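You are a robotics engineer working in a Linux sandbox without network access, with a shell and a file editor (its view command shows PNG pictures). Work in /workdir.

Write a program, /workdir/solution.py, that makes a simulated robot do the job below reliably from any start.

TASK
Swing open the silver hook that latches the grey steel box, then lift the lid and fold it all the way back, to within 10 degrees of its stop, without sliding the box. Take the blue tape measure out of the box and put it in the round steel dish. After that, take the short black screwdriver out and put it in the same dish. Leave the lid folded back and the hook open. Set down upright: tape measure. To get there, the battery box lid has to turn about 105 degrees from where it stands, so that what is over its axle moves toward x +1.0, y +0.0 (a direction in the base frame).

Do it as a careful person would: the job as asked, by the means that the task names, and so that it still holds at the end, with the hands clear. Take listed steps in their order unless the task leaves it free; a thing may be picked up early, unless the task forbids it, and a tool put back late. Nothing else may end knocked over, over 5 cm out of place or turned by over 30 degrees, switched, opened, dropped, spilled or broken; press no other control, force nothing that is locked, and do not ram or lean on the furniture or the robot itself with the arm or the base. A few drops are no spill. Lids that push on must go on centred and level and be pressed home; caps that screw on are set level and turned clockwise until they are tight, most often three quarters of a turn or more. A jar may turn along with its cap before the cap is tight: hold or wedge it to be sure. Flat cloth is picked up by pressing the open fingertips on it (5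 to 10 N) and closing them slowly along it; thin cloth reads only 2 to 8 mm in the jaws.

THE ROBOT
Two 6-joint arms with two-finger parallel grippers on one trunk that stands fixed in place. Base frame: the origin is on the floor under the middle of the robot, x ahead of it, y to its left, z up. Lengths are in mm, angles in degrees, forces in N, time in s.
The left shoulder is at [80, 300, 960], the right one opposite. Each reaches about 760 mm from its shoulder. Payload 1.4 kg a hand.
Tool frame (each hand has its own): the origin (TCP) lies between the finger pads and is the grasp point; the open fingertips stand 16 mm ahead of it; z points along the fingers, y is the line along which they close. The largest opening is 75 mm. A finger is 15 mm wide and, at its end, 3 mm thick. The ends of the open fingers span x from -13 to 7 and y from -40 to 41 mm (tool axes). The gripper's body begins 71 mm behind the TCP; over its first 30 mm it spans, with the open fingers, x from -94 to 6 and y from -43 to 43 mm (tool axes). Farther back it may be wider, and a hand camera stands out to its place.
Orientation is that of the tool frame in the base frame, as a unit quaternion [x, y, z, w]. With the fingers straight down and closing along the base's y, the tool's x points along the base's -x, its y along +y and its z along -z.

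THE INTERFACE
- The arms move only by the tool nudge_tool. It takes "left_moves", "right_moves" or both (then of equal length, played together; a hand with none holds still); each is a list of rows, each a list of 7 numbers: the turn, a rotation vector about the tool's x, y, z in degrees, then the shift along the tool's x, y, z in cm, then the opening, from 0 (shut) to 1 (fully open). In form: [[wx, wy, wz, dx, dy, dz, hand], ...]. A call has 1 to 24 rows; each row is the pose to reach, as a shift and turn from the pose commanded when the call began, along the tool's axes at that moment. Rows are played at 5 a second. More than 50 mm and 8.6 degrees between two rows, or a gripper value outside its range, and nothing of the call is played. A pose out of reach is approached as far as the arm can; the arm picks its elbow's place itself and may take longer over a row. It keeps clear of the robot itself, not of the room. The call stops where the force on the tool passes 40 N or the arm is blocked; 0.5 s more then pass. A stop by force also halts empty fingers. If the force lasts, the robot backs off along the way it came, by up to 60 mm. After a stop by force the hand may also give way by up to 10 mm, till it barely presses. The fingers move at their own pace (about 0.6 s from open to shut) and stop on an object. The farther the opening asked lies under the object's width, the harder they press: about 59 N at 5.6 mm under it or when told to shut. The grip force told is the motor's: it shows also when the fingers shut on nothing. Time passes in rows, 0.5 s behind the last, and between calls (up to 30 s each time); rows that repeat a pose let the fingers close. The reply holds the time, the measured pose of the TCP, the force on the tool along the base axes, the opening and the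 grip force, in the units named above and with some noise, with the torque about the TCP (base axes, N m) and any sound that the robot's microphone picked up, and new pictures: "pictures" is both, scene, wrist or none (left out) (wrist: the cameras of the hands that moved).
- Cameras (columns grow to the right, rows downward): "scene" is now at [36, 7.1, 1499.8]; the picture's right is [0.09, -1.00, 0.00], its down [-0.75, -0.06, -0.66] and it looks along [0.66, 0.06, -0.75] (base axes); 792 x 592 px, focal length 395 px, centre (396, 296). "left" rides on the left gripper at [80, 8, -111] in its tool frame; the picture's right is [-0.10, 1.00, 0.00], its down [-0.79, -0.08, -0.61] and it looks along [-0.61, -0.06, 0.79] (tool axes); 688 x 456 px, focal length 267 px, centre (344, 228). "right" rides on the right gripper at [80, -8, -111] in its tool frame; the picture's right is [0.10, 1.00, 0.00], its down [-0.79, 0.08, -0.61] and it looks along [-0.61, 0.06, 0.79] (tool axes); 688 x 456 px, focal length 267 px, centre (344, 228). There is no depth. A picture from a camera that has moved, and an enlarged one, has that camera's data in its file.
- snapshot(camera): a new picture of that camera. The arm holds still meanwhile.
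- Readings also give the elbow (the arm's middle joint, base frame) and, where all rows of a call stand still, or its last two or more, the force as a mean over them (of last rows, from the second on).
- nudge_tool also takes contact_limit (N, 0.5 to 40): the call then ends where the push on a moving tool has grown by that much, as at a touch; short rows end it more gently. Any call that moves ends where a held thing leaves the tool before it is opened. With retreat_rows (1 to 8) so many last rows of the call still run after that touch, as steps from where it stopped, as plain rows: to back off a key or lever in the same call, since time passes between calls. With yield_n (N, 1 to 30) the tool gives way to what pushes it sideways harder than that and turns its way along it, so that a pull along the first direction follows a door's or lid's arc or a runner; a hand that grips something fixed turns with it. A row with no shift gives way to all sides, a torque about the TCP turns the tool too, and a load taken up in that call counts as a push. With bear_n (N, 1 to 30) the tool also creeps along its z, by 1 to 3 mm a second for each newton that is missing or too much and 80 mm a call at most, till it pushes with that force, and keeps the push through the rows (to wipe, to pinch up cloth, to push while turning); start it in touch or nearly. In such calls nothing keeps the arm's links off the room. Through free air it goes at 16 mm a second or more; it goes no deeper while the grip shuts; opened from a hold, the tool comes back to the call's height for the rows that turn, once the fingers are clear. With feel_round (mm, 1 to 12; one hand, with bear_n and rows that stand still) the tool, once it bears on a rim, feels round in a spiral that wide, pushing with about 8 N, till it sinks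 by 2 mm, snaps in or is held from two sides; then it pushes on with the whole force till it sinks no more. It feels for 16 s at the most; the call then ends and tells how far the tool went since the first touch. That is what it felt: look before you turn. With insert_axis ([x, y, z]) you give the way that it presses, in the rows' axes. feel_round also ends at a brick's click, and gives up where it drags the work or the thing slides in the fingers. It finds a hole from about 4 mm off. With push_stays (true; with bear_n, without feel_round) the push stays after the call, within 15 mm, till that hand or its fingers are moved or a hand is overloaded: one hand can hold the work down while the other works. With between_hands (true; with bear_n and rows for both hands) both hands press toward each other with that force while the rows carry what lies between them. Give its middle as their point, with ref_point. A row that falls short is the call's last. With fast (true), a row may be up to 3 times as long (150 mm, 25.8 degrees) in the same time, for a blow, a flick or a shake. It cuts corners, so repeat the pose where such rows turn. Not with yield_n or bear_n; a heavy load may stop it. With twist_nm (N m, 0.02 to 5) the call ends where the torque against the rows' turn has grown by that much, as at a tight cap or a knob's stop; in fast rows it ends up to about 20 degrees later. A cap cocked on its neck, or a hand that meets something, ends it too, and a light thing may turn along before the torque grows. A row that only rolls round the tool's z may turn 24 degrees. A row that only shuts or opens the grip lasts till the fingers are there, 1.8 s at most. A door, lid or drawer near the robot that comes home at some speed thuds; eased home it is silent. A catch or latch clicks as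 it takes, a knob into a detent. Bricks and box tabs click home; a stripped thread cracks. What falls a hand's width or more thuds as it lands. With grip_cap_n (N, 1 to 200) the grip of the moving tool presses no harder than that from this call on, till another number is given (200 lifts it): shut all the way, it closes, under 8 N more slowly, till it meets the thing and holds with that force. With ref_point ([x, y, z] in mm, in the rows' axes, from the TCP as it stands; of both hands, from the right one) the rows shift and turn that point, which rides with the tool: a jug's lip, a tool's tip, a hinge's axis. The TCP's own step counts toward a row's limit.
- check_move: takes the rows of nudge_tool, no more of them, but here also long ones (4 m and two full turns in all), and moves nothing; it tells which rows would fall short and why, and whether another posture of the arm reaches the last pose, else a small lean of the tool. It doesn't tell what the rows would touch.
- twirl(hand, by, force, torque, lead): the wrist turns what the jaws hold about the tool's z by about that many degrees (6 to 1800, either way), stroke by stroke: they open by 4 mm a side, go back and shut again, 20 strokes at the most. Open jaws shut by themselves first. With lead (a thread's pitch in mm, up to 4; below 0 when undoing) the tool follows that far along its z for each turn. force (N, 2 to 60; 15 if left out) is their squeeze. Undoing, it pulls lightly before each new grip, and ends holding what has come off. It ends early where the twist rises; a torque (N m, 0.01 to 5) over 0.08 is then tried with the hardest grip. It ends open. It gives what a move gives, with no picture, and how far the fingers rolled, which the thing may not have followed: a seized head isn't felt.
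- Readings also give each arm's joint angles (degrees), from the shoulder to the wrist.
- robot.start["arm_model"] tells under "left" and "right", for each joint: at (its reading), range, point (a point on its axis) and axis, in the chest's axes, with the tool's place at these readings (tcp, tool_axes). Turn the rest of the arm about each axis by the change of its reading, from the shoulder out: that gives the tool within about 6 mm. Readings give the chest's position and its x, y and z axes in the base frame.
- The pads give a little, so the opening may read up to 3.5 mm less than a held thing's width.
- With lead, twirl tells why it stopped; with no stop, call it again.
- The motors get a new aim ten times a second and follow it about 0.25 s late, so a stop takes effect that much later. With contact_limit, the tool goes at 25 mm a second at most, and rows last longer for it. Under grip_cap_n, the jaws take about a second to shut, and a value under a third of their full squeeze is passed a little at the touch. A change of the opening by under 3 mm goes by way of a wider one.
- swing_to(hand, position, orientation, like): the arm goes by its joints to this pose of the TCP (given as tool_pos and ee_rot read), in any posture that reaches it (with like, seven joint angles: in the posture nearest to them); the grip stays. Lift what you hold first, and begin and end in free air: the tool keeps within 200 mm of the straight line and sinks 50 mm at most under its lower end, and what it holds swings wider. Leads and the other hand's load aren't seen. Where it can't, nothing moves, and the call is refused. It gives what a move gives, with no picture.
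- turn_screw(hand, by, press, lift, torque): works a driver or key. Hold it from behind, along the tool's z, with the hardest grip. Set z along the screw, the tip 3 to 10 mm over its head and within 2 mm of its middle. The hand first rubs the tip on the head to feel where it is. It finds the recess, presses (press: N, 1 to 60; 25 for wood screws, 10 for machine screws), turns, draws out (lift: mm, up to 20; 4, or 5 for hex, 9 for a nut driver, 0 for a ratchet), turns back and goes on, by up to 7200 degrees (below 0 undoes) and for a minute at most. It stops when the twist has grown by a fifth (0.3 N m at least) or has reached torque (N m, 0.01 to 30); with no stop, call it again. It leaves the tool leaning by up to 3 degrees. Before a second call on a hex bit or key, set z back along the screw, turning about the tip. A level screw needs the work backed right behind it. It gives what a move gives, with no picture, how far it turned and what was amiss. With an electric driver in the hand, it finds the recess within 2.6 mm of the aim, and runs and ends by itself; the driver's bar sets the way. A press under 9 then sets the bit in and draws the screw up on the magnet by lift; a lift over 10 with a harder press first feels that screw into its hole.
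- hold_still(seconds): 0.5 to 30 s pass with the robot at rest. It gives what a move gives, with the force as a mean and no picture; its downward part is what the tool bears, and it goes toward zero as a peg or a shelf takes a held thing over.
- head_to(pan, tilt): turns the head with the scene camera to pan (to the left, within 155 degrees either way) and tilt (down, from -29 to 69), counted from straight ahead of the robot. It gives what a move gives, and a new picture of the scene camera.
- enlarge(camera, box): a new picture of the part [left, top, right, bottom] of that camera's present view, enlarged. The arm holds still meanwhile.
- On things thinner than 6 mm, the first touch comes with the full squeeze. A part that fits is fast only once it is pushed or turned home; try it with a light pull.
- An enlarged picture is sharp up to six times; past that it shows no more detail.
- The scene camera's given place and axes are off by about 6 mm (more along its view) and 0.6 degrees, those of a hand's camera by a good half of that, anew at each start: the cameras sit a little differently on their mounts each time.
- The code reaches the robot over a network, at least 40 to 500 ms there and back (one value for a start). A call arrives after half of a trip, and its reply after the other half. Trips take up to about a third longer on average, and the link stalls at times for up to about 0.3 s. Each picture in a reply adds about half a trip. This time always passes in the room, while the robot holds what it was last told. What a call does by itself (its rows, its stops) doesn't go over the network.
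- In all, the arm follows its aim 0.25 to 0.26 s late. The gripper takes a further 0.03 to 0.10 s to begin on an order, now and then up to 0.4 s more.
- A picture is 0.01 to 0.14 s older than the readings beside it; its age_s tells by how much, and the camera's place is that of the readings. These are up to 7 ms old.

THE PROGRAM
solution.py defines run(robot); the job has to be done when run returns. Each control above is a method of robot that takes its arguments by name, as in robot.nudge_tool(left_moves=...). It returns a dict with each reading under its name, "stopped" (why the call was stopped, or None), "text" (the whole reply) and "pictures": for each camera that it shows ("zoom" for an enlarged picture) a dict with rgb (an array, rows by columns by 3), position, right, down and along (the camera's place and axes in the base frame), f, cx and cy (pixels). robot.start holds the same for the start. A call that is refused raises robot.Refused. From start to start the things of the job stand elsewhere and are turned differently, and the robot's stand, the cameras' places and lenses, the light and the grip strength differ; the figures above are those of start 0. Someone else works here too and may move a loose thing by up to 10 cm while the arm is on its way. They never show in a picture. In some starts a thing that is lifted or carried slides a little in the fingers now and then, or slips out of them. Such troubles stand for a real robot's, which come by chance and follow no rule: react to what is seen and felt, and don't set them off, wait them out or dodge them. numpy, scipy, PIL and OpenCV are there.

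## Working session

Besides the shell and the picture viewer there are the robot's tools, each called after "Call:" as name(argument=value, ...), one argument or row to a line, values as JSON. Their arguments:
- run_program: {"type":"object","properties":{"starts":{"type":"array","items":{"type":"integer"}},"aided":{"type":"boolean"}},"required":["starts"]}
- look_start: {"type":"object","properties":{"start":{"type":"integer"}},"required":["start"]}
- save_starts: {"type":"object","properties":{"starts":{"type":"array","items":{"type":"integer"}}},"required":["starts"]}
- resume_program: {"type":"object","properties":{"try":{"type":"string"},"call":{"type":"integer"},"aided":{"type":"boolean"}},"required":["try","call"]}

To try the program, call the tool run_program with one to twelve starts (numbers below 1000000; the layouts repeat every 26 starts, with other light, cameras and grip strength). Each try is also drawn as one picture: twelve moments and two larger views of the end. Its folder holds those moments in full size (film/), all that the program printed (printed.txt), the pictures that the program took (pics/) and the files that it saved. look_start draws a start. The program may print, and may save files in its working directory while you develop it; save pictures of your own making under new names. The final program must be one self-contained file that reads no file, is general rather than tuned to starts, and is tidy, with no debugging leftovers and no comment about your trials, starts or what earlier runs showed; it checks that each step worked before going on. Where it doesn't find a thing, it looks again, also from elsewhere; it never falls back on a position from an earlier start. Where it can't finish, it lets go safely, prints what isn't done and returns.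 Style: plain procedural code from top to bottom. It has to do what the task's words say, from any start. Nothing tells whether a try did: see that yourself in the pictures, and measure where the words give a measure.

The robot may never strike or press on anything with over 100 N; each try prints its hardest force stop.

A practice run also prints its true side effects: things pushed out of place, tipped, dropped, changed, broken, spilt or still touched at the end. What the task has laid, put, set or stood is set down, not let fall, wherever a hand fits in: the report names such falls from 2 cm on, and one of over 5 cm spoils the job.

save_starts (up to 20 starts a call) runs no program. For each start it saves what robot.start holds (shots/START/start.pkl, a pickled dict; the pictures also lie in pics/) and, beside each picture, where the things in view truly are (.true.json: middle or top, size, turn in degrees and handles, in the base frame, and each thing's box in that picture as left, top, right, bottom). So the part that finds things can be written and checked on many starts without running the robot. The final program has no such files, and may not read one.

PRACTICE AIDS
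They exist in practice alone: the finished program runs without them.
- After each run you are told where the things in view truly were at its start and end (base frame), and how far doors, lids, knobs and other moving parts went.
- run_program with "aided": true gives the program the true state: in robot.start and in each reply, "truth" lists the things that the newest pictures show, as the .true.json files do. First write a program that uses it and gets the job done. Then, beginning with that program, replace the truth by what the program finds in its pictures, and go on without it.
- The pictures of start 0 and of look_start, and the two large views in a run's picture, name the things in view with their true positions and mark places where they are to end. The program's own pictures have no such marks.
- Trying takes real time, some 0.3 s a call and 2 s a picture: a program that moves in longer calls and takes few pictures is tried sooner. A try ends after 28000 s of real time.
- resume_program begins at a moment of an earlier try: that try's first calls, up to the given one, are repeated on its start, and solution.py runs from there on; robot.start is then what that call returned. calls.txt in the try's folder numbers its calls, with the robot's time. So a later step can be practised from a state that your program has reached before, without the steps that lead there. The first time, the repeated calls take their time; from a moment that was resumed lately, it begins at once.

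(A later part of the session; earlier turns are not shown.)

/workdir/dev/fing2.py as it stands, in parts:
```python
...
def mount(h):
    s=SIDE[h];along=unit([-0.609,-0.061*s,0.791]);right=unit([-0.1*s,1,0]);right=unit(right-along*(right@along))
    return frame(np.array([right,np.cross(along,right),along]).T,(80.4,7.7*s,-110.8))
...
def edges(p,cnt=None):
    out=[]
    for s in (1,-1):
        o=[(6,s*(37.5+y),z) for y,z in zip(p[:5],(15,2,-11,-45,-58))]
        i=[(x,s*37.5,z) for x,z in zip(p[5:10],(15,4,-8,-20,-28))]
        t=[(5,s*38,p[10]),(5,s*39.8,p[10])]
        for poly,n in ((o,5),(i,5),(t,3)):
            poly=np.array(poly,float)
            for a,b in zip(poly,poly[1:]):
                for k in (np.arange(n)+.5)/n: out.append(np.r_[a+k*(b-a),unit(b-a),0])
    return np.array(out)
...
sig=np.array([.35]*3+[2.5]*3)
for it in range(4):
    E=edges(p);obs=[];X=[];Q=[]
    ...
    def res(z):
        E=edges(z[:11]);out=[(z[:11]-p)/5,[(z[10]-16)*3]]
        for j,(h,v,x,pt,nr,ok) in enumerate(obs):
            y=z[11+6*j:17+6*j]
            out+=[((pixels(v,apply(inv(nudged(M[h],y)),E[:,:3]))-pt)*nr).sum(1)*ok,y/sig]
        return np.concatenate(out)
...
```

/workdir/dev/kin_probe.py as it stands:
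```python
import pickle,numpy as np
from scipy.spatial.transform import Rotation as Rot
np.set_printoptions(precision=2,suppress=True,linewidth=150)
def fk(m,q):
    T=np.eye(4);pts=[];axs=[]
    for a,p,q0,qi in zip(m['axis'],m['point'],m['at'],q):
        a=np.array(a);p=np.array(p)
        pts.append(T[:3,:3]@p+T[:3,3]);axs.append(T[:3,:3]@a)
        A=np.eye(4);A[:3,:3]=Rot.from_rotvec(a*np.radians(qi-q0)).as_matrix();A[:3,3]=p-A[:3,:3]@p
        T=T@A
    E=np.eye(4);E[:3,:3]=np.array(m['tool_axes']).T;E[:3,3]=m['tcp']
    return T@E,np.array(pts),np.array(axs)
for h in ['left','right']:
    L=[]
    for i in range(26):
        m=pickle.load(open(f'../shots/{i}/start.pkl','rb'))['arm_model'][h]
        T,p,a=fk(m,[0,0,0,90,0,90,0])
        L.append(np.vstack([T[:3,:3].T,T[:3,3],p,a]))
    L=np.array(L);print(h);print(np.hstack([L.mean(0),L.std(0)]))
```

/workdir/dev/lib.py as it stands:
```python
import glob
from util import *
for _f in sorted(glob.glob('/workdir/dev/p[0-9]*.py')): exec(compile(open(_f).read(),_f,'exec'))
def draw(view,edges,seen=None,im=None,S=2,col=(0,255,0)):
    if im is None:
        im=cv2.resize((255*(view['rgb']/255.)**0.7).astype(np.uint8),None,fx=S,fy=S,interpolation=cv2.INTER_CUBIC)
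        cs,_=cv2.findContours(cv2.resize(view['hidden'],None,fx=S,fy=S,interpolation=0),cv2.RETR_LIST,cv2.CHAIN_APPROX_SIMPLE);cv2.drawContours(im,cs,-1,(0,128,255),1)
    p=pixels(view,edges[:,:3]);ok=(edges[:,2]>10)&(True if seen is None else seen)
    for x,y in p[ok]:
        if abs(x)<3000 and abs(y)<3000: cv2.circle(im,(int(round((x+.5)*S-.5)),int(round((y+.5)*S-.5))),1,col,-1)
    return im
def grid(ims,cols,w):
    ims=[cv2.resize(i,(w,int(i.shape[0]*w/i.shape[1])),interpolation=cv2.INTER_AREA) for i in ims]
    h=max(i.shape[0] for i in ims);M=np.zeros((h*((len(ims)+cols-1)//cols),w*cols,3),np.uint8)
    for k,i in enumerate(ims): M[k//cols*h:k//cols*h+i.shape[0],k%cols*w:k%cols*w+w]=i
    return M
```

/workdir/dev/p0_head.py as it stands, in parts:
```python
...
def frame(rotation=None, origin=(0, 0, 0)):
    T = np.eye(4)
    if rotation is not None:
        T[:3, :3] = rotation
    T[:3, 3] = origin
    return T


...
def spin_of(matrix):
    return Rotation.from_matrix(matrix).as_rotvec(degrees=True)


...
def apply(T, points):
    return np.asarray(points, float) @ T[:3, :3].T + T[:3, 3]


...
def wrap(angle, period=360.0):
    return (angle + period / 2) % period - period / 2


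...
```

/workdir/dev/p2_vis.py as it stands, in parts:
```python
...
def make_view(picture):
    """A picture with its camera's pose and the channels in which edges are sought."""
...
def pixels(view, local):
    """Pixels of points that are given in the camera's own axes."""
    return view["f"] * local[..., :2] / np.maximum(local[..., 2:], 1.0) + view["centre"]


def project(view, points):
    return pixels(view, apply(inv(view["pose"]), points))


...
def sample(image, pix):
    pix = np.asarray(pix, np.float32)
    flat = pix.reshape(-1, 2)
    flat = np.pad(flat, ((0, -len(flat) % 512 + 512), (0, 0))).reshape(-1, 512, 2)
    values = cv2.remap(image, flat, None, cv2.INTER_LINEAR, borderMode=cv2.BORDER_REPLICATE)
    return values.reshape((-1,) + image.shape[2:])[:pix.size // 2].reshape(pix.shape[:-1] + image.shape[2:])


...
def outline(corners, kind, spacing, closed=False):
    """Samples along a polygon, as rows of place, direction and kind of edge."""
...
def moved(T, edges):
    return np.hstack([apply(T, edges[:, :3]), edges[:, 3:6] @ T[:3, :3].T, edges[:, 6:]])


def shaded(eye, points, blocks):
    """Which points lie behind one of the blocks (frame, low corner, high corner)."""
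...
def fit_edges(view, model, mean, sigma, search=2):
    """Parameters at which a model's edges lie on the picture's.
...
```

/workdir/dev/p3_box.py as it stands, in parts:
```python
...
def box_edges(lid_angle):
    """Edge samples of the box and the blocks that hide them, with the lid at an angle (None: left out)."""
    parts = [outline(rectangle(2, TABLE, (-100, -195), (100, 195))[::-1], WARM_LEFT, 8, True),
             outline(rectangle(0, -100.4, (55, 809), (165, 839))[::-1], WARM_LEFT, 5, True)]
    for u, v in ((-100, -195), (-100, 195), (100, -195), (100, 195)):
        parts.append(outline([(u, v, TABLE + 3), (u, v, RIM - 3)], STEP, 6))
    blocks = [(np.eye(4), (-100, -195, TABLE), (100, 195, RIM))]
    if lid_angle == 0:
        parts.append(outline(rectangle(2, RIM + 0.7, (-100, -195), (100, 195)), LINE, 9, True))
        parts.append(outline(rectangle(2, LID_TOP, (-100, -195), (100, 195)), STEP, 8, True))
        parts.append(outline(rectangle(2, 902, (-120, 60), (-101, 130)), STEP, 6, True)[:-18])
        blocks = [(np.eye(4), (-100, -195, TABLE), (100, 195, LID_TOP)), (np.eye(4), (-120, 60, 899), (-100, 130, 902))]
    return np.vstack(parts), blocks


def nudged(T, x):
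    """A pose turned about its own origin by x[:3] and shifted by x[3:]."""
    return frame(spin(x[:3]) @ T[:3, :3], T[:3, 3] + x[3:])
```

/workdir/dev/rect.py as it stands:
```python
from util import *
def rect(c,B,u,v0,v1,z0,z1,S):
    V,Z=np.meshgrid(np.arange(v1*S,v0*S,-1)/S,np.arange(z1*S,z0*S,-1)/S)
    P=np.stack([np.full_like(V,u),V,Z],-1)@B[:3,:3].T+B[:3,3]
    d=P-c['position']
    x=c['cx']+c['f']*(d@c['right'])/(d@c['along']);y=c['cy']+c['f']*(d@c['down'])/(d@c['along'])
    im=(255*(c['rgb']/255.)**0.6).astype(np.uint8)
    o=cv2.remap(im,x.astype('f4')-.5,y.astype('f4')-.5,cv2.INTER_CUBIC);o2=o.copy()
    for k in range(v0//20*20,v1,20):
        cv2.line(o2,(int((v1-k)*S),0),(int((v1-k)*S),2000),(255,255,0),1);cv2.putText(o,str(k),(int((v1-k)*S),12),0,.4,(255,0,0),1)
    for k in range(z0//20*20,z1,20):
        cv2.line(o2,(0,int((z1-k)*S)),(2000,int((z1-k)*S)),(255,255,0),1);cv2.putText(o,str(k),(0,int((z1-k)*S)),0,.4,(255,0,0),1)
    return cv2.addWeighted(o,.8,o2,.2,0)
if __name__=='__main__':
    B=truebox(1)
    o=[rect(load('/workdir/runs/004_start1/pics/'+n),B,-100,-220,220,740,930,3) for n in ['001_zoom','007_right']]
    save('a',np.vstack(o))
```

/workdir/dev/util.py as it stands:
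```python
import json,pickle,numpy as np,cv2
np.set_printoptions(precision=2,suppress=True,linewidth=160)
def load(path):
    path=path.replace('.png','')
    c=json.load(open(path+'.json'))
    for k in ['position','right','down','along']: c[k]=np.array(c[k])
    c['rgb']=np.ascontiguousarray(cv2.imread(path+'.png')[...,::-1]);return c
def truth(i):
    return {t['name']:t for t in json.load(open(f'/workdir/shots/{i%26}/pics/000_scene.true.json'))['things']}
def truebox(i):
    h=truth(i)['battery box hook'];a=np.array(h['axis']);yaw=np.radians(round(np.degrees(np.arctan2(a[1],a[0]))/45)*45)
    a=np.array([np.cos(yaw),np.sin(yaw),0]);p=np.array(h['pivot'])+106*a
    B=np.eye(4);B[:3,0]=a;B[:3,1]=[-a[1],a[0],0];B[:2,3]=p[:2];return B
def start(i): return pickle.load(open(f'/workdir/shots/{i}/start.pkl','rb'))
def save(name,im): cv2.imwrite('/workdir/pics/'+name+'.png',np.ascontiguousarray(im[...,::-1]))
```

View /workdir/pics/a.png

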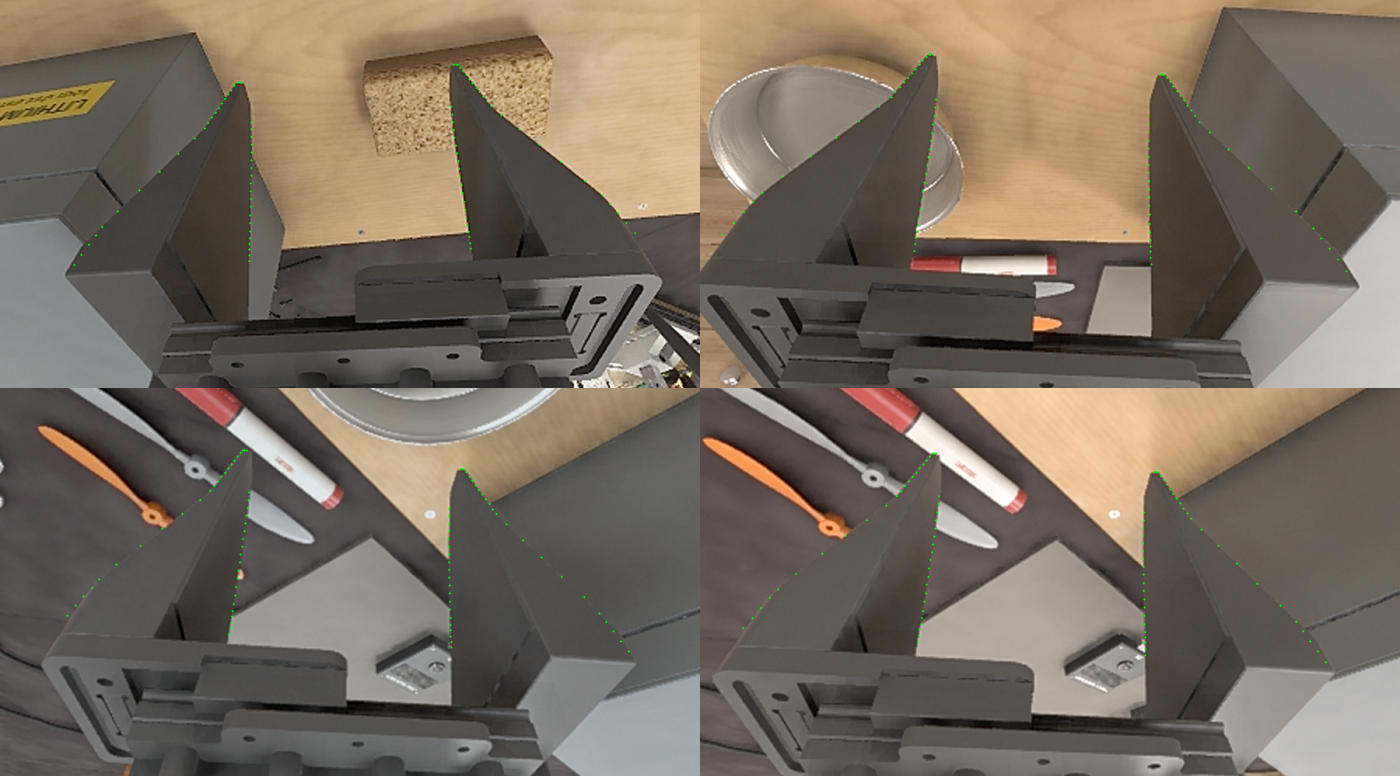

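```bash
cd /workdir/dev; sed -i 's/s\*(37.5+y)/s*(38.5+y)/; s/(x,s\*37.5,z)/(x,s*38.3,z)/; s/(5,s\*38,p\[10\]),(5,s\*39.8,p\[10\])/(5,s*38.5,p[10]),(5,s*40.3,p[10])/; s/p=np.array(\[2.3.*/p=np.array([1.71,4.09,6.39,21.12,23.04,-9.72,-19.43,-27.14,-34.92,-39.99,17.27])/; s/range(4):/range(2):/; s/(z\[10\]-16)\*3/(z[10]-16)*8/' fing2.py; python3 fing2.py | sed -n 3,4p
cat > p1_arm.py <<'E'

# ---------------------------------------------------------------- the arms' kinematics and shape

BASE_Y, BASE_X, SHOULDER_R, SHOULDER_Z = 300.0, 60.0, 20.0, 960.0
UPPER_ARM, FOREARM, FOREARM_BEND, WRIST_LINK = 264.0, np.hypot(245.0, 60.0), np.arctan2(60.0, 245.0), 74.0
WRIST_IN_TOOL = np.array([-44.0, 0.0, -166.3])
JOINT_LOW = np.array([-148.0, -88.0, 2.0, -88.0, 2.0, -118.0])
JOINT_HIGH = np.array([173.0, 118.0, 175.0, 88.0, 178.0, 118.0])


def arm_chain(hand, joints):
    """Shoulder, elbow, wrist pitch joint and wrist centre, and the tool's pose, for rows of joint angles."""
    q = np.radians(np.asarray(joints, float))
    side = SIDE[hand]
    heading = -side * q[..., 0]
    zero = np.zeros_like(heading)
    out = np.stack([np.cos(heading), np.sin(heading), zero], axis=-1)
    across = np.stack([-np.sin(heading), np.cos(heading), zero], axis=-1)

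    def leaning(angle):
        return np.sin(angle)[..., None] * out + np.cos(angle)[..., None] * UP

    shoulder = np.array([BASE_X, side * BASE_Y, SHOULDER_Z]) + SHOULDER_R * out
    elbow = shoulder + UPPER_ARM * leaning(q[..., 1])
    pitch_joint = elbow + FOREARM * leaning(q[..., 1] + q[..., 2] - FOREARM_BEND)
    pitch = q[..., 1] + q[..., 2] + q[..., 3]
    wrist = pitch_joint + WRIST_LINK * leaning(pitch)
    yaw, roll = (side * (q[..., 4] - np.pi / 2))[..., None], (-side * q[..., 5])[..., None]
    z = np.cos(yaw) * leaning(pitch) + np.sin(yaw) * across
    x = leaning(pitch + np.pi / 2)
    x = np.cos(roll) * x + np.sin(roll) * np.cross(z, x)
    T = np.zeros(heading.shape + (4, 4))
    T[..., :3, :3] = np.stack([x, np.cross(z, x), z], axis=-1)
    T[..., :3, 3] = wrist - T[..., :3, :3] @ WRIST_IN_TOOL
    T[..., 3, 3] = 1
    return np.stack([shoulder, elbow, pitch_joint, wrist], axis=-2), T


def tool_at(hand, joints):
    return arm_chain(hand, joints)[1]


def joints_for(hand, T):
    """Joint angles for tool poses (elbow up), and how many degrees they keep from the nearest limit."""
    side = SIDE[hand]
    x, z = T[..., :3, 0], T[..., :3, 2]
    wrist = T[..., :3, 3] + T[..., :3, :3] @ WRIST_IN_TOOL - (BASE_X, side * BASE_Y, SHOULDER_Z)
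    heading = np.arctan2(wrist[..., 1], wrist[..., 0])
    zero = np.zeros_like(heading)
    out = np.stack([np.cos(heading), np.sin(heading), zero], axis=-1)
    across = np.stack([-np.sin(heading), np.cos(heading), zero], axis=-1)
    pitch = wrap(np.arctan2((z * out).sum(axis=-1), z[..., 2]) - 2.0, 2 * np.pi) + 2.0
    yaw = np.arcsin(np.clip((z * across).sum(axis=-1), -1, 1))
    level_x = np.cos(pitch)[..., None] * out - np.sin(pitch)[..., None] * UP
    roll = np.arctan2((x * np.cross(z, level_x)).sum(axis=-1), (x * level_x).sum(axis=-1))
    r = np.hypot(wrist[..., 0], wrist[..., 1]) - SHOULDER_R - WRIST_LINK * np.sin(pitch)
    h = wrist[..., 2] - WRIST_LINK * np.cos(pitch)
    cosine = (r * r + h * h - UPPER_ARM ** 2 - FOREARM ** 2) / (2 * UPPER_ARM * FOREARM)
    bend = np.arccos(np.clip(cosine, -1, 1))
    lift = np.arctan2(r, h) - np.arctan2(FOREARM * np.sin(bend), UPPER_ARM + FOREARM * np.cos(bend))
    elbow = bend + FOREARM_BEND
    q = np.degrees(np.stack([-side * heading, lift, elbow, pitch - lift - elbow, side * yaw + np.pi / 2, -side * roll], axis=-1))
    room = np.minimum(q - JOINT_LOW, JOINT_HIGH - q).min(axis=-1)
    room = np.minimum(room, np.where(cosine < 1, np.degrees(bend) - 12, -12 - 100 * (cosine - 1)))
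    room = np.minimum(room, 70 - np.degrees(np.abs(yaw)))
    return q, np.minimum(room, (np.hypot(wrist[..., 0], wrist[..., 1]) - 90) / 3)

E
cat > t_kin.py <<'E'
from lib import *
for i in [0,20,21]:
    s=start(i)
    for h in SIDE:
        q=np.delete(s[h+'_joint angles'],2);T=frame(Rotation.from_quat(s[h+'_ee_rot']).as_matrix(),s[h+'_tool_pos'])
        P,F=arm_chain(h,q);print(F[:3,3]-T[:3,3],spin_of(F[:3,:3]@T[:3,:3].T),joints_for(h,T)[0]-q,P[1]-s[h+'_elbow'])
log=pickle.load(open('/workdir/runs/005_start5/hand.pkl','rb'))
print(joints_for('right',log[0][0]),joints_for('right',log[4][0]))
m=start(0)['arm_model']['left']
exec(open('kin_probe.py').read().split("for h in")[0])
q=np.array([20,10,100,30,60,40.]);print(fk(m,np.insert(q,2,0))[0]-tool_at('left',q),joints_for('left',tool_at('left',q)))
E
python3 t_kin.py
```

```text
52 [  1.39   3.76   6.05  20.68  23.22 -11.24 -20.8  -28.39 -36.21 -41.26  17.42] [ 0.    0.06 -0.04 -0.75  0.17  1.6 ] [0.28 0.14 0.29 3.04 1.72 2.64] 0.9418604651162791 0.7906976744186046
52 [  1.36   3.74   6.01  20.73  23.14 -11.36 -20.98 -28.5  -36.37 -41.36  17.48] [ 0.    0.06 -0.04 -0.81  0.17  1.74] [0.3  0.14 0.28 3.04 1.7  2.64] 0.9418604651162791 0.7790697674418605
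[ 0.07 -0.17  0.11] [ 0.16  0.01 -0.01] [-0.1  -0.02  0.05 -0.05 -0.16 -0.09] [-0.29 -1.06 -0.74]
[-0.03 -0.16  0.19] [-0.06  0.   -0.  ] [-0.    0.02  0.02 -0.04 -0.06 -0.  ] [-0.47  2.17 -0.86]
[-0.09  0.29 -0.09] [0.06 0.   0.04] [ 0.02  0.01 -0.04  0.03 -0.06 -0.02] [-1.97 -0.2   1.14]
[-0.01  0.21 -0.04] [-0.04 -0.05  0.01] [ 0.01  0.09 -0.12  0.07  0.04  0.03] [ 0.44 -0.61  1.59]
[-0.03  0.03 -0.59] [-0.03 -0.02 -0.03] [ 0.03  0.03 -0.16  0.13  0.04  0.06] [ 1.04  0.72 -0.28]
[-0.22  0.26 -0.25] [0.03 0.1  0.13] [-0.04 -0.06  0.01 -0.05  0.03  0.09] [ 0.64 -1.17 -0.17]
(array([38.38,  4.48, 93.65, -8.3 , 63.78, -0.6 ]), np.float64(43.78114083492811)) (array([ 44.63,   2.07, 107.59, -19.03,  69.38, -89.44]), np.float64(28.56312447691198))
[[  -0.      0.     -0.      0.01]
 [   0.      0.      0.     -0.  ]
 [  -0.      0.     -0.   -959.99]
 [   0.      0.      0.      0.  ]] (array([ 20.,  10., 100.,  30.,  60.,  40.]), np.float64(40.0))
```

```bash
cd /workdir/dev; cat >> p1_arm.py <<'E'

# Cuts through a finger: z, its far end in x, and its thickness.
FINGER_CUTS = [(16, -9, 3), (0, -21, 5), (-13, -35, 7), (-30, -58, 15), (-38, -92, 19), (-47, -92, 22), (-68, -92, 24)]


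def corners_of(low, high):
    return np.array([(x, y, z) for x in (low[0], high[0]) for y in (low[1], high[1]) for z in (low[2], high[2])], float)


def hand_pieces(opening):
    """Convex pieces of the gripper in its tool frame."""
    pieces = [corners_of((-94, -44, -90), (7, 44, -60)), corners_of((-74, -30, -200), (-14, 30, -90))]
    for side in (1, -1):
        cuts = [[(x, side * (opening / 2 + y), z) for x in (far, 7) for y in (0, thick)] for z, far, thick in FINGER_CUTS]
        pieces += [np.array(a + b, float) for a, b in zip(cuts, cuts[1:])]
    return pieces


def camera_mount(hand):
    """The nominal pose of a hand's camera in its tool frame."""
    side = SIDE[hand]
    right, along = np.array([-0.0976 * side, 0.9952, 0.0]), np.array([-0.6091, -0.0597 * side, 0.7909])
    axes = Rotation.from_matrix(np.array([right, np.cross(along, right), along]).T).as_matrix()
    return frame(axes, (80.4, 7.9 * side, -110.7))

E
cat >> p3_box.py <<'E'

def finger_edges(opening):
    """The fingers' outline as their own camera sees it, in the tool frame."""
    parts = []
    for side in (1, -1):
        back = [(6.8, side * (opening / 2 + y), z) for y, z in ((2.4, 13.3), (4.7, 0.3), (7.0, -12.7), (21.7, -46.7))]
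        pad = [(x, side * (opening / 2 + 0.8), z) for x, z in ((-10.6, 13.3), (-20.2, 2.3), (-27.7, -9.7), (-35.6, -21.7))]
        tip = [(5.8, side * (opening / 2 + y), 15.8) for y in (1.0, 2.8)]
        parts += [outline(back, STEP, 3), outline(pad, STEP, 3), outline(tip, STEP, 0.5)]
    return np.vstack(parts)


def hide(view, pieces, margin):
    """Marks the pixels that some convex pieces cover."""
    to_camera = inv(view["pose"])
    for piece in pieces:
        local = apply(to_camera, piece)
        if (local[:, 2] > 15).sum() > 2:
            hull = cv2.convexHull(np.clip(pixels(view, local[local[:, 2] > 15]), -8000, 8000).astype(np.int32))
            cv2.fillConvexPoly(view["hidden"], hull, 1)
            cv2.polylines(view["hidden"], [hull], True, 1, 2 * margin)

E
cat > t_fit.py <<'E'
from lib import *
import time
def mount_fit(pic,h,g=75):
    v=make_view(pic);E=finger_edges(g)
    x,q,n,se=fit_edges(v,lambda x,vis:(moved(inv(nudged(camera_mount(h),x)),E),True),np.zeros(6),[.35]*3+[2.8,1.8,2.8])
    return nudged(camera_mount(h),x),q
def box_fit(pic,h,mount,B,g=75,lid=0):
    v=make_view(pic);read=v['pose']@inv(camera_mount(h));v['pose']=read@mount
    hide(v,[apply(read,p) for p in hand_pieces(g)],3)
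    E,blocks=box_edges(lid);T0=inv(B)@read
    def model(x,vis):
        cam=nudged(T0,x)@mount
        return moved(inv(cam),E),(~shaded(cam[:3,3],E[:,:3],blocks) if vis else None)
    x,q,n,se=fit_edges(v,model,np.zeros(6),[3]*3+[7]*3)
    return v,model,x,q,n,se
if __name__=='__main__':
  ims=[]
  jobs=[(i,h,f'/workdir/shots/{i}/pics/000_{h}') for i,h in [(0,'left'),(2,'left'),(9,'left'),(18,'left'),(23,'left'),(5,'right'),(19,'right'),(20,'right'),(25,'right'),(1,'left'),(1,'right')]]+[(1,'right','/workdir/runs/004_start1/pics/%03d_right'%k) for k in (3,4,7,9)]
  for i,h,f in jobs:
    t=time.time();m,mq=mount_fit(load(f'/workdir/shots/{i}/pics/000_{h}'),h)
    v,model,x,q,n,se=box_fit(load(f),h,m,truebox(i));print(i,h,'%.2f'%mq,x,'%.2f'%q,n,se,'%.1fs'%(time.time()-t))
    ims.append(draw(v,*model(x,True)))
  save('a',grid([ims[k] for k in (0,6,7,12,13,14)],2,760))
E
python3 t_fit.py
```

```text
0 left 0.96 [ 0.7  -2.46  1.9  -0.87  0.48 -0.18] 0.58 209 [0.22 0.12 0.37 0.72 2.21 0.46] 0.4s
2 left 0.95 [-1.05 -1.76  1.51 -0.98  1.02  0.82] 0.60 206 [0.26 0.13 0.41 0.89 2.45 0.55] 0.4s
9 left 1.00 [ 0.42  1.02 -2.54 -0.54  1.25  1.2 ] 0.60 212 [0.2  0.1  0.3  0.66 1.86 0.48] 0.3s
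18 left 0.99 [-0.75  2.68  0.15  0.39 -0.14  1.72] 0.58 214 [0.2  0.11 0.33 0.66 1.99 0.47] 0.3s
23 left 1.00 [-1.15  2.02  0.43  0.07  1.14  0.37] 0.57 192 [0.25 0.13 0.39 0.83 2.4  0.58] 0.3s
5 right 0.97 [-1.97  2.94  0.11 -0.49 -2.08  2.17] 0.44 165 [0.45 0.23 0.81 4.12 5.14 2.33] 0.4s
19 right 0.99 [-2.36 -3.9  -3.49  4.56  3.49 -9.48] 0.35 139 [0.53 0.51 0.69 2.83 2.12 1.53] 0.4s
20 right 1.00 [-0.01  0.37  0.82  3.57  2.13 -3.78] 0.68 216 [0.42 0.14 0.17 0.49 2.21 0.84] 0.5s
25 right 1.00 [-1.1   1.24 -3.27 -0.86  0.73 -3.1 ] 0.72 217 [0.48 0.14 0.19 0.54 2.46 1.01] 0.5s
1 left 0.97 [ -0.83  -3.02  -3.35  15.33  -0.79 -13.85] 0.37 175 [0.37 0.27 0.62 2.19 1.94 1.48] 0.5s
1 right 0.99 [ 1.21 -0.14 -1.28  0.43 -0.   -0.61] 0.61 103 [0.34 0.23 0.72 2.06 1.58 1.63] 0.3s
1 right 0.99 [ 0.49  0.84 -1.4  -1.01 -1.66 -0.15] 0.54 201 [0.41 0.22 0.42 0.44 3.09 0.39] 0.3s
1 right 0.99 [ 0.56  1.21 -1.22 -1.55 -3.17 -1.97] 0.55 222 [0.23 0.2  0.54 0.3  3.01 0.24] 0.4s
1 right 0.99 [ 0.81  0.95 -1.18 -1.46 -1.93 -3.73] 0.49 199 [0.06 0.29 0.8  0.31 3.72 0.3 ] 0.5s
1 right 0.99 [  4.34   3.81   4.72 -10.56   2.41   6.1 ] 0.40 181 [0.28 0.23 0.45 1.33 3.72 1.02] 0.5s
```

View /workdir/pics/a.png

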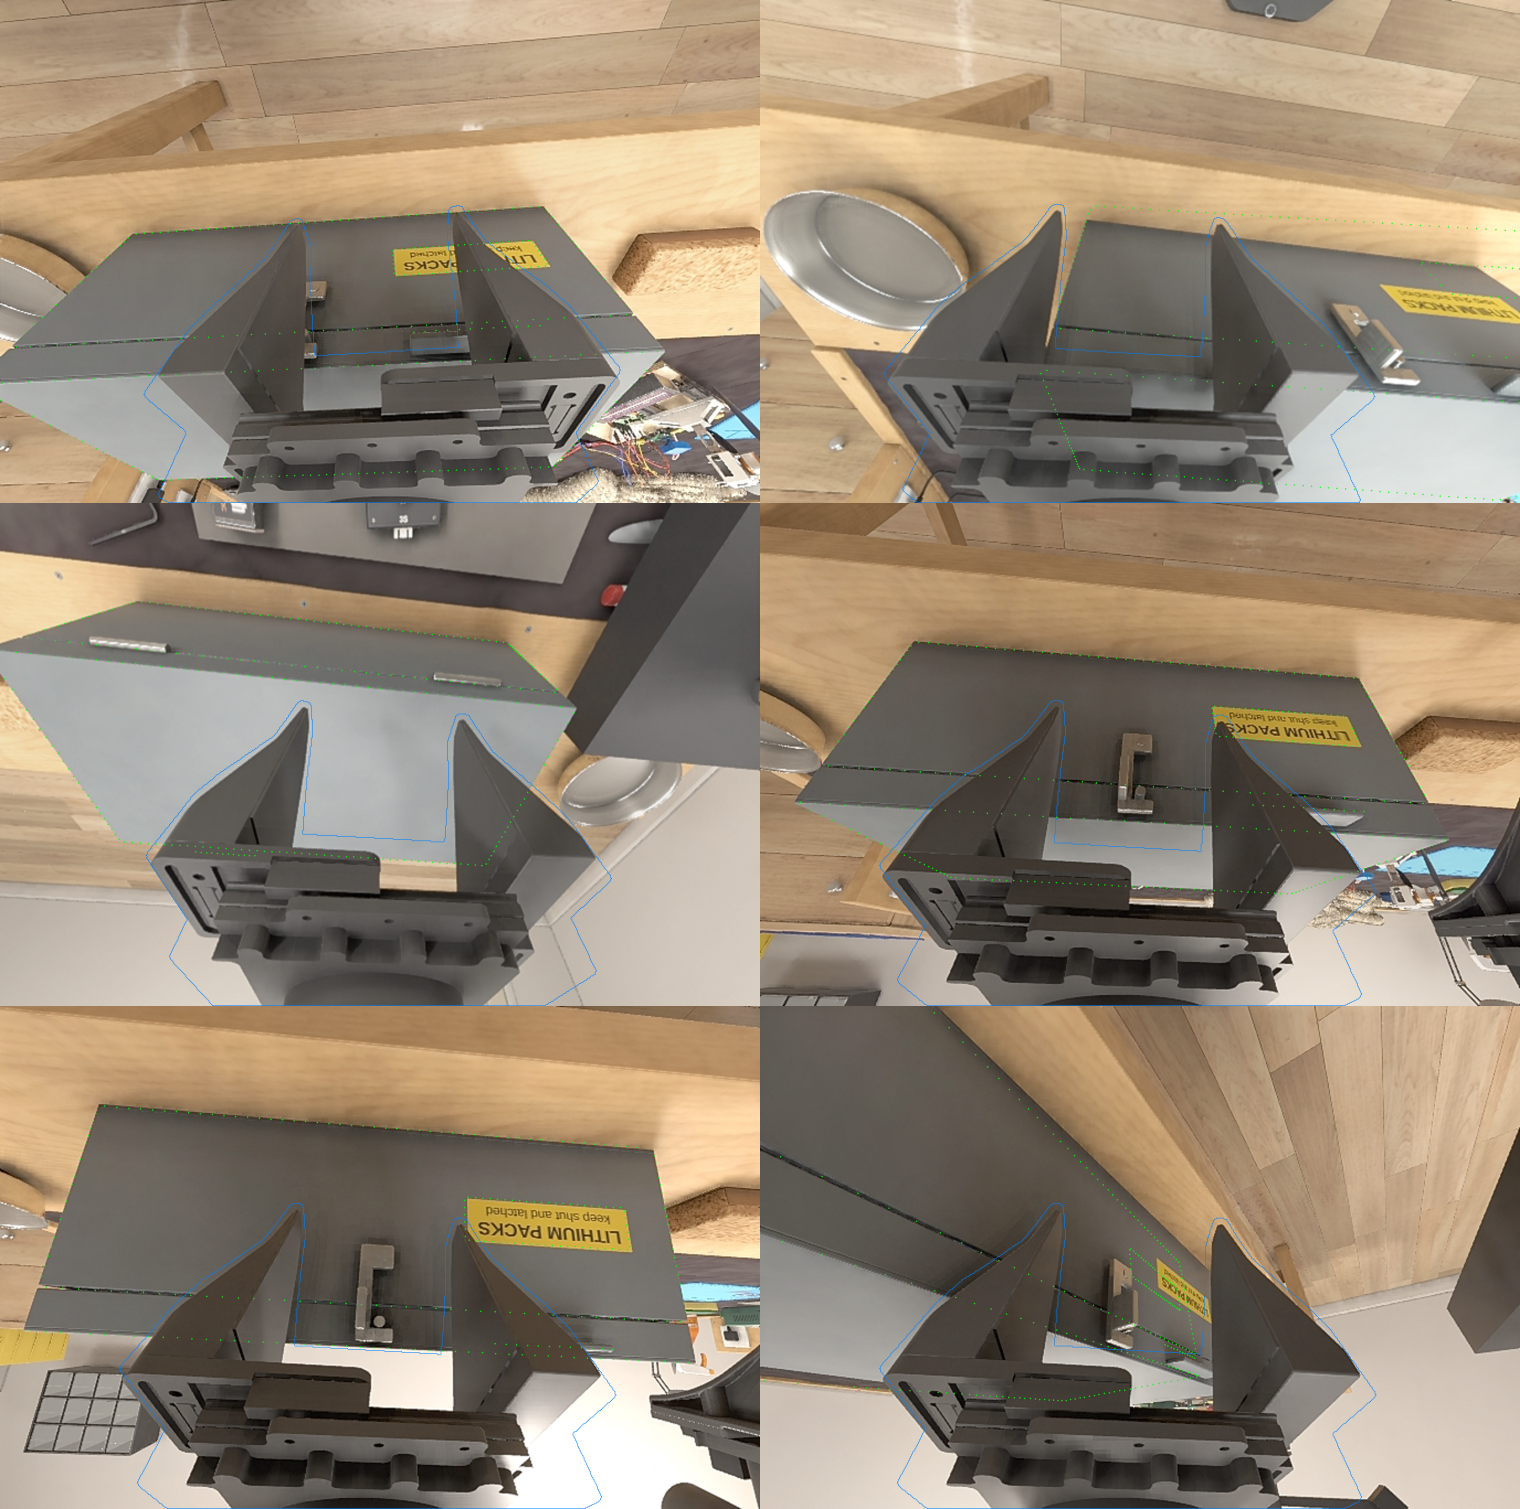

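```bash
cd /workdir/dev; sed -i 's/))\[::-1\], WARM_LEFT/)), WARM_LEFT/' p3_box.py; python3 t_fit.py
cat > t_rect2.py <<'E'
from t_fit import *
from rect import rect
outs=[]
m,_=mount_fit(load('/workdir/shots/1/pics/000_right'),'right');B=truebox(1)
for k,z in ((4,6),(7,8),(9,10)):
    v,model,x,q,n,se=box_fit(load('/workdir/runs/004_start1/pics/%03d_right'%k),'right',m,B)
    cam=nudged(inv(B)@v['pose']@inv(m),x)@m
    c=load('/workdir/runs/004_start1/pics/%03d_zoom'%z);zv=make_view(c);zv['pose']=cam
    # hook model overlay
    def blk(lo,hi):
        P=corners_of(lo,hi);return [(P[a],P[b]) for a in range(8) for b in range(a) if bin(a^b).count('1')==1]
    im=(255*(zv['rgb']/255)**.7).astype(np.uint8);im=cv2.resize(im,None,fx=2,fy=2,interpolation=cv2.INTER_CUBIC)
    for lo,hi in [((-110,-14,848),(-102,7,862)),((-110,-14,862),(-102,-6,899)),((-110,-14,899),(-102,7,906)),((-124,-14,875),(-110,-8,899)),((-113,-3,891),(-100,3,897))]:
        for a,b in blk(lo,hi):
            p=(project(zv,np.array([a,b]))+.5)*2-.5;cv2.line(im,tuple(p[0].astype(int)),tuple(p[1].astype(int)),(0,255,0),1)
    c0=(project(zv,np.array([-106,0,878.]))*2).astype(int);outs.append(im[max(c0[1]-280,0):c0[1]+280,c0[0]-200:c0[0]+200]);print(cam[:3,3])
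save('a',grid(outs,3,480))
E
python3 t_rect2.py
```

```text
0 left 0.96 [ 0.78 -2.51  2.05 -1.13 -0.38 -0.15] 1.00 209 [0.09 0.11 0.11 0.26 0.62 0.27] 0.5s
2 left 0.95 [-1.02 -1.82  1.57 -1.07  0.66  0.79] 1.00 206 [0.09 0.11 0.11 0.28 0.62 0.27] 0.4s
9 left 1.00 [ 0.39  0.98 -2.61 -0.37  1.62  1.03] 0.99 212 [0.08 0.09 0.1  0.25 0.59 0.27] 0.4s
18 left 0.99 [-0.7   2.64  0.21  0.29 -0.58  1.74] 0.97 214 [0.09 0.1  0.1  0.25 0.61 0.28] 0.4s
23 left 1.00 [-1.07  1.97  0.53 -0.12  0.44  0.43] 0.97 192 [0.09 0.11 0.1  0.25 0.59 0.28] 0.4s
5 right 0.97 [-1.97  2.84  0.03 -0.76 -1.93  1.95] 0.97 165 [0.38 0.21 0.37 1.73 2.18 1.51] 0.4s
19 right 0.99 [-0.33  3.06  2.07 -1.22 -1.78  1.55] 0.98 154 [0.21 0.21 0.19 1.02 0.68 0.83] 0.4s
20 right 1.00 [-0.04  0.46  0.82  3.67  2.19 -3.78] 0.90 216 [0.39 0.11 0.15 0.45 2.04 0.8 ] 0.5s
25 right 1.00 [-1.05  1.31 -3.31 -0.86  0.36 -3.26] 0.95 217 [0.45 0.1  0.17 0.5  2.27 0.95] 0.4s
1 left 0.97 [-1.75  0.46 -5.3  -0.62  1.77  1.38] 0.97 194 [0.15 0.13 0.12 0.5  0.44 0.64] 0.3s
1 right 0.99 [ 1.1  -0.06 -1.48 -0.65 -0.75  0.24] 0.97 103 [0.16 0.13 0.19 0.69 0.45 0.62] 0.3s
1 right 0.99 [ 0.46  0.72 -1.42 -1.12 -1.54 -0.32] 0.99 201 [0.21 0.14 0.19 0.35 1.4  0.28] 0.4s
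1 right 0.99 [ 0.6   1.11 -1.1  -1.56 -3.85 -2.12] 0.99 223 [0.1  0.14 0.16 0.27 0.92 0.2 ] 0.4s
1 right 0.99 [ 0.75  0.85 -0.66 -1.46 -4.28 -4.01] 0.98 199 [0.06 0.21 0.13 0.25 0.61 0.27] 0.4s
1 right 0.99 [ 0.56  1.21 -0.96 -4.28 -0.82 -0.7 ] 0.97 131 [0.25 0.1  0.25 0.38 1.81 0.31] 0.3s
[-267.3   -10.38  973.19]
[-278.83   -9.69  898.35]
[-218.21 -139.25  958.27]
```

View /workdir/pics/a.png

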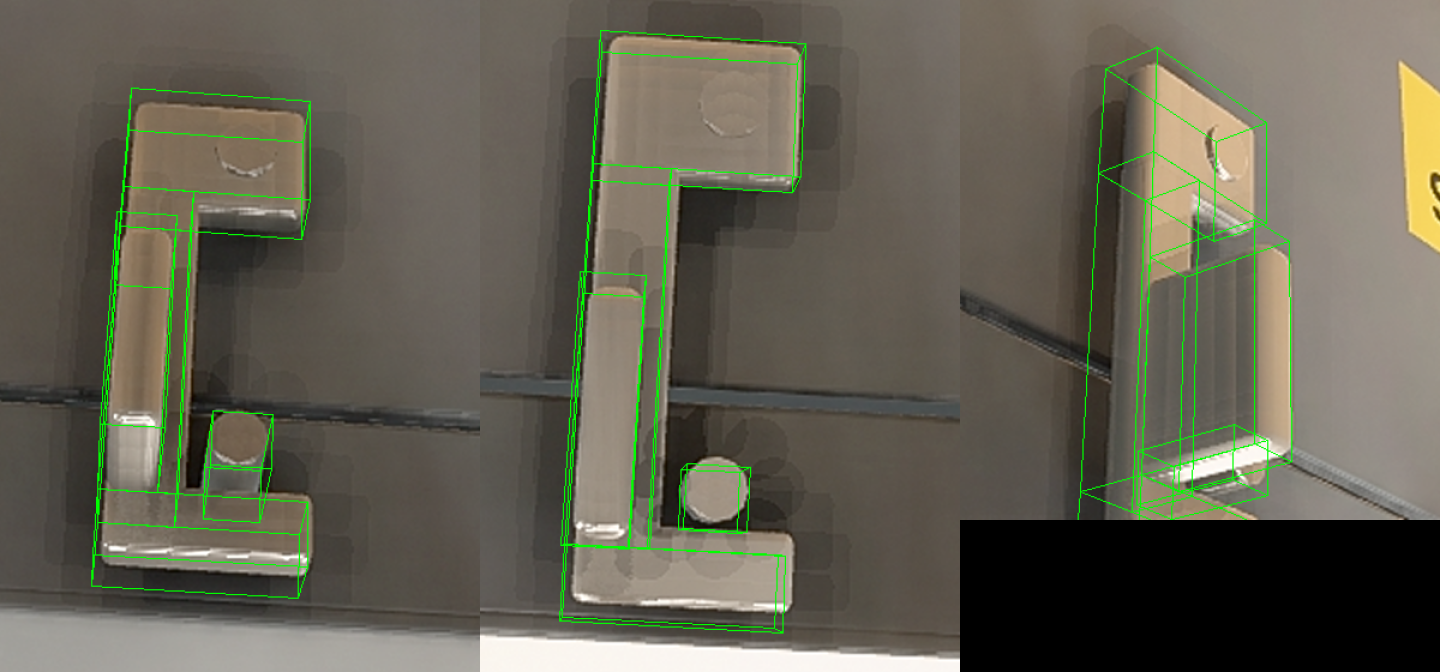

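```bash
cd /workdir/dev
cat > t_plate.py <<'E'
from lib import *
outs=[]
for i,z in ((7,893),(20,893)):
    v=make_view(start(i)['pictures']['scene'])
    Y,X=np.meshgrid(np.arange(500,-600,-1.5),np.arange(400,-250,-1.5))
    o=(255*(sample(v['rgb'],project(v,np.stack([X,Y,X*0+z],-1)))/255)**.7).astype(np.uint8);o2=o.copy()
    for k in range(-600,500,100):
        a=int((500-k)/1.5);b=int((400-k)/1.5)
        cv2.line(o2,(a,0),(a,2000),(255,255,0),1);cv2.putText(o,str(k),(a,12),0,.4,(255,0,0),1)
        cv2.line(o2,(0,b),(2000,b),(255,255,0),1);cv2.putText(o,str(k),(0,b),0,.4,(255,0,0),1)
    outs.append(cv2.addWeighted(o,.8,o2,.2,0))
save('a',grid(outs,2,733))
for i in range(26):
    print(i,apply(inv(truebox(i)),truth(i)['steel parts dish']['centre'])[:2],end='; ')
E
python3 t_plate.py
```

```text
0 [ -59. -328.]; 1 [   4. -420.]; 2 [ -89. -392.]; 3 [ -19. -447.]; 4 [  25.52 -346.48]; 5 [ -78. -365.]; 6 [ -81.96 -360.62]; 7 [ -33.17 -405.17]; 8 [ -75.59 -361.33]; 9 [  32. -352.]; 10 [  36.13 -311.83]; 11 [  -4.18 -360.62]; 12 [ -11.95 -361.33]; 13 [ -67. -365.]; 14 [ -86.2  -374.77]; 15 [ -18.32 -377.6 ]; 16 [  14.92 -420.73]; 17 [   9. -404.]; 18 [  28. -389.]; 19 [ -46. -368.]; 20 [ -68. -401.]; 21 [ -31.05 -373.35]; 22 [ -28.93 -307.59]; 23 [  -4. -364.]; 24 [ -23.98 -425.68]; 25 [ -54. -355.]; 
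```

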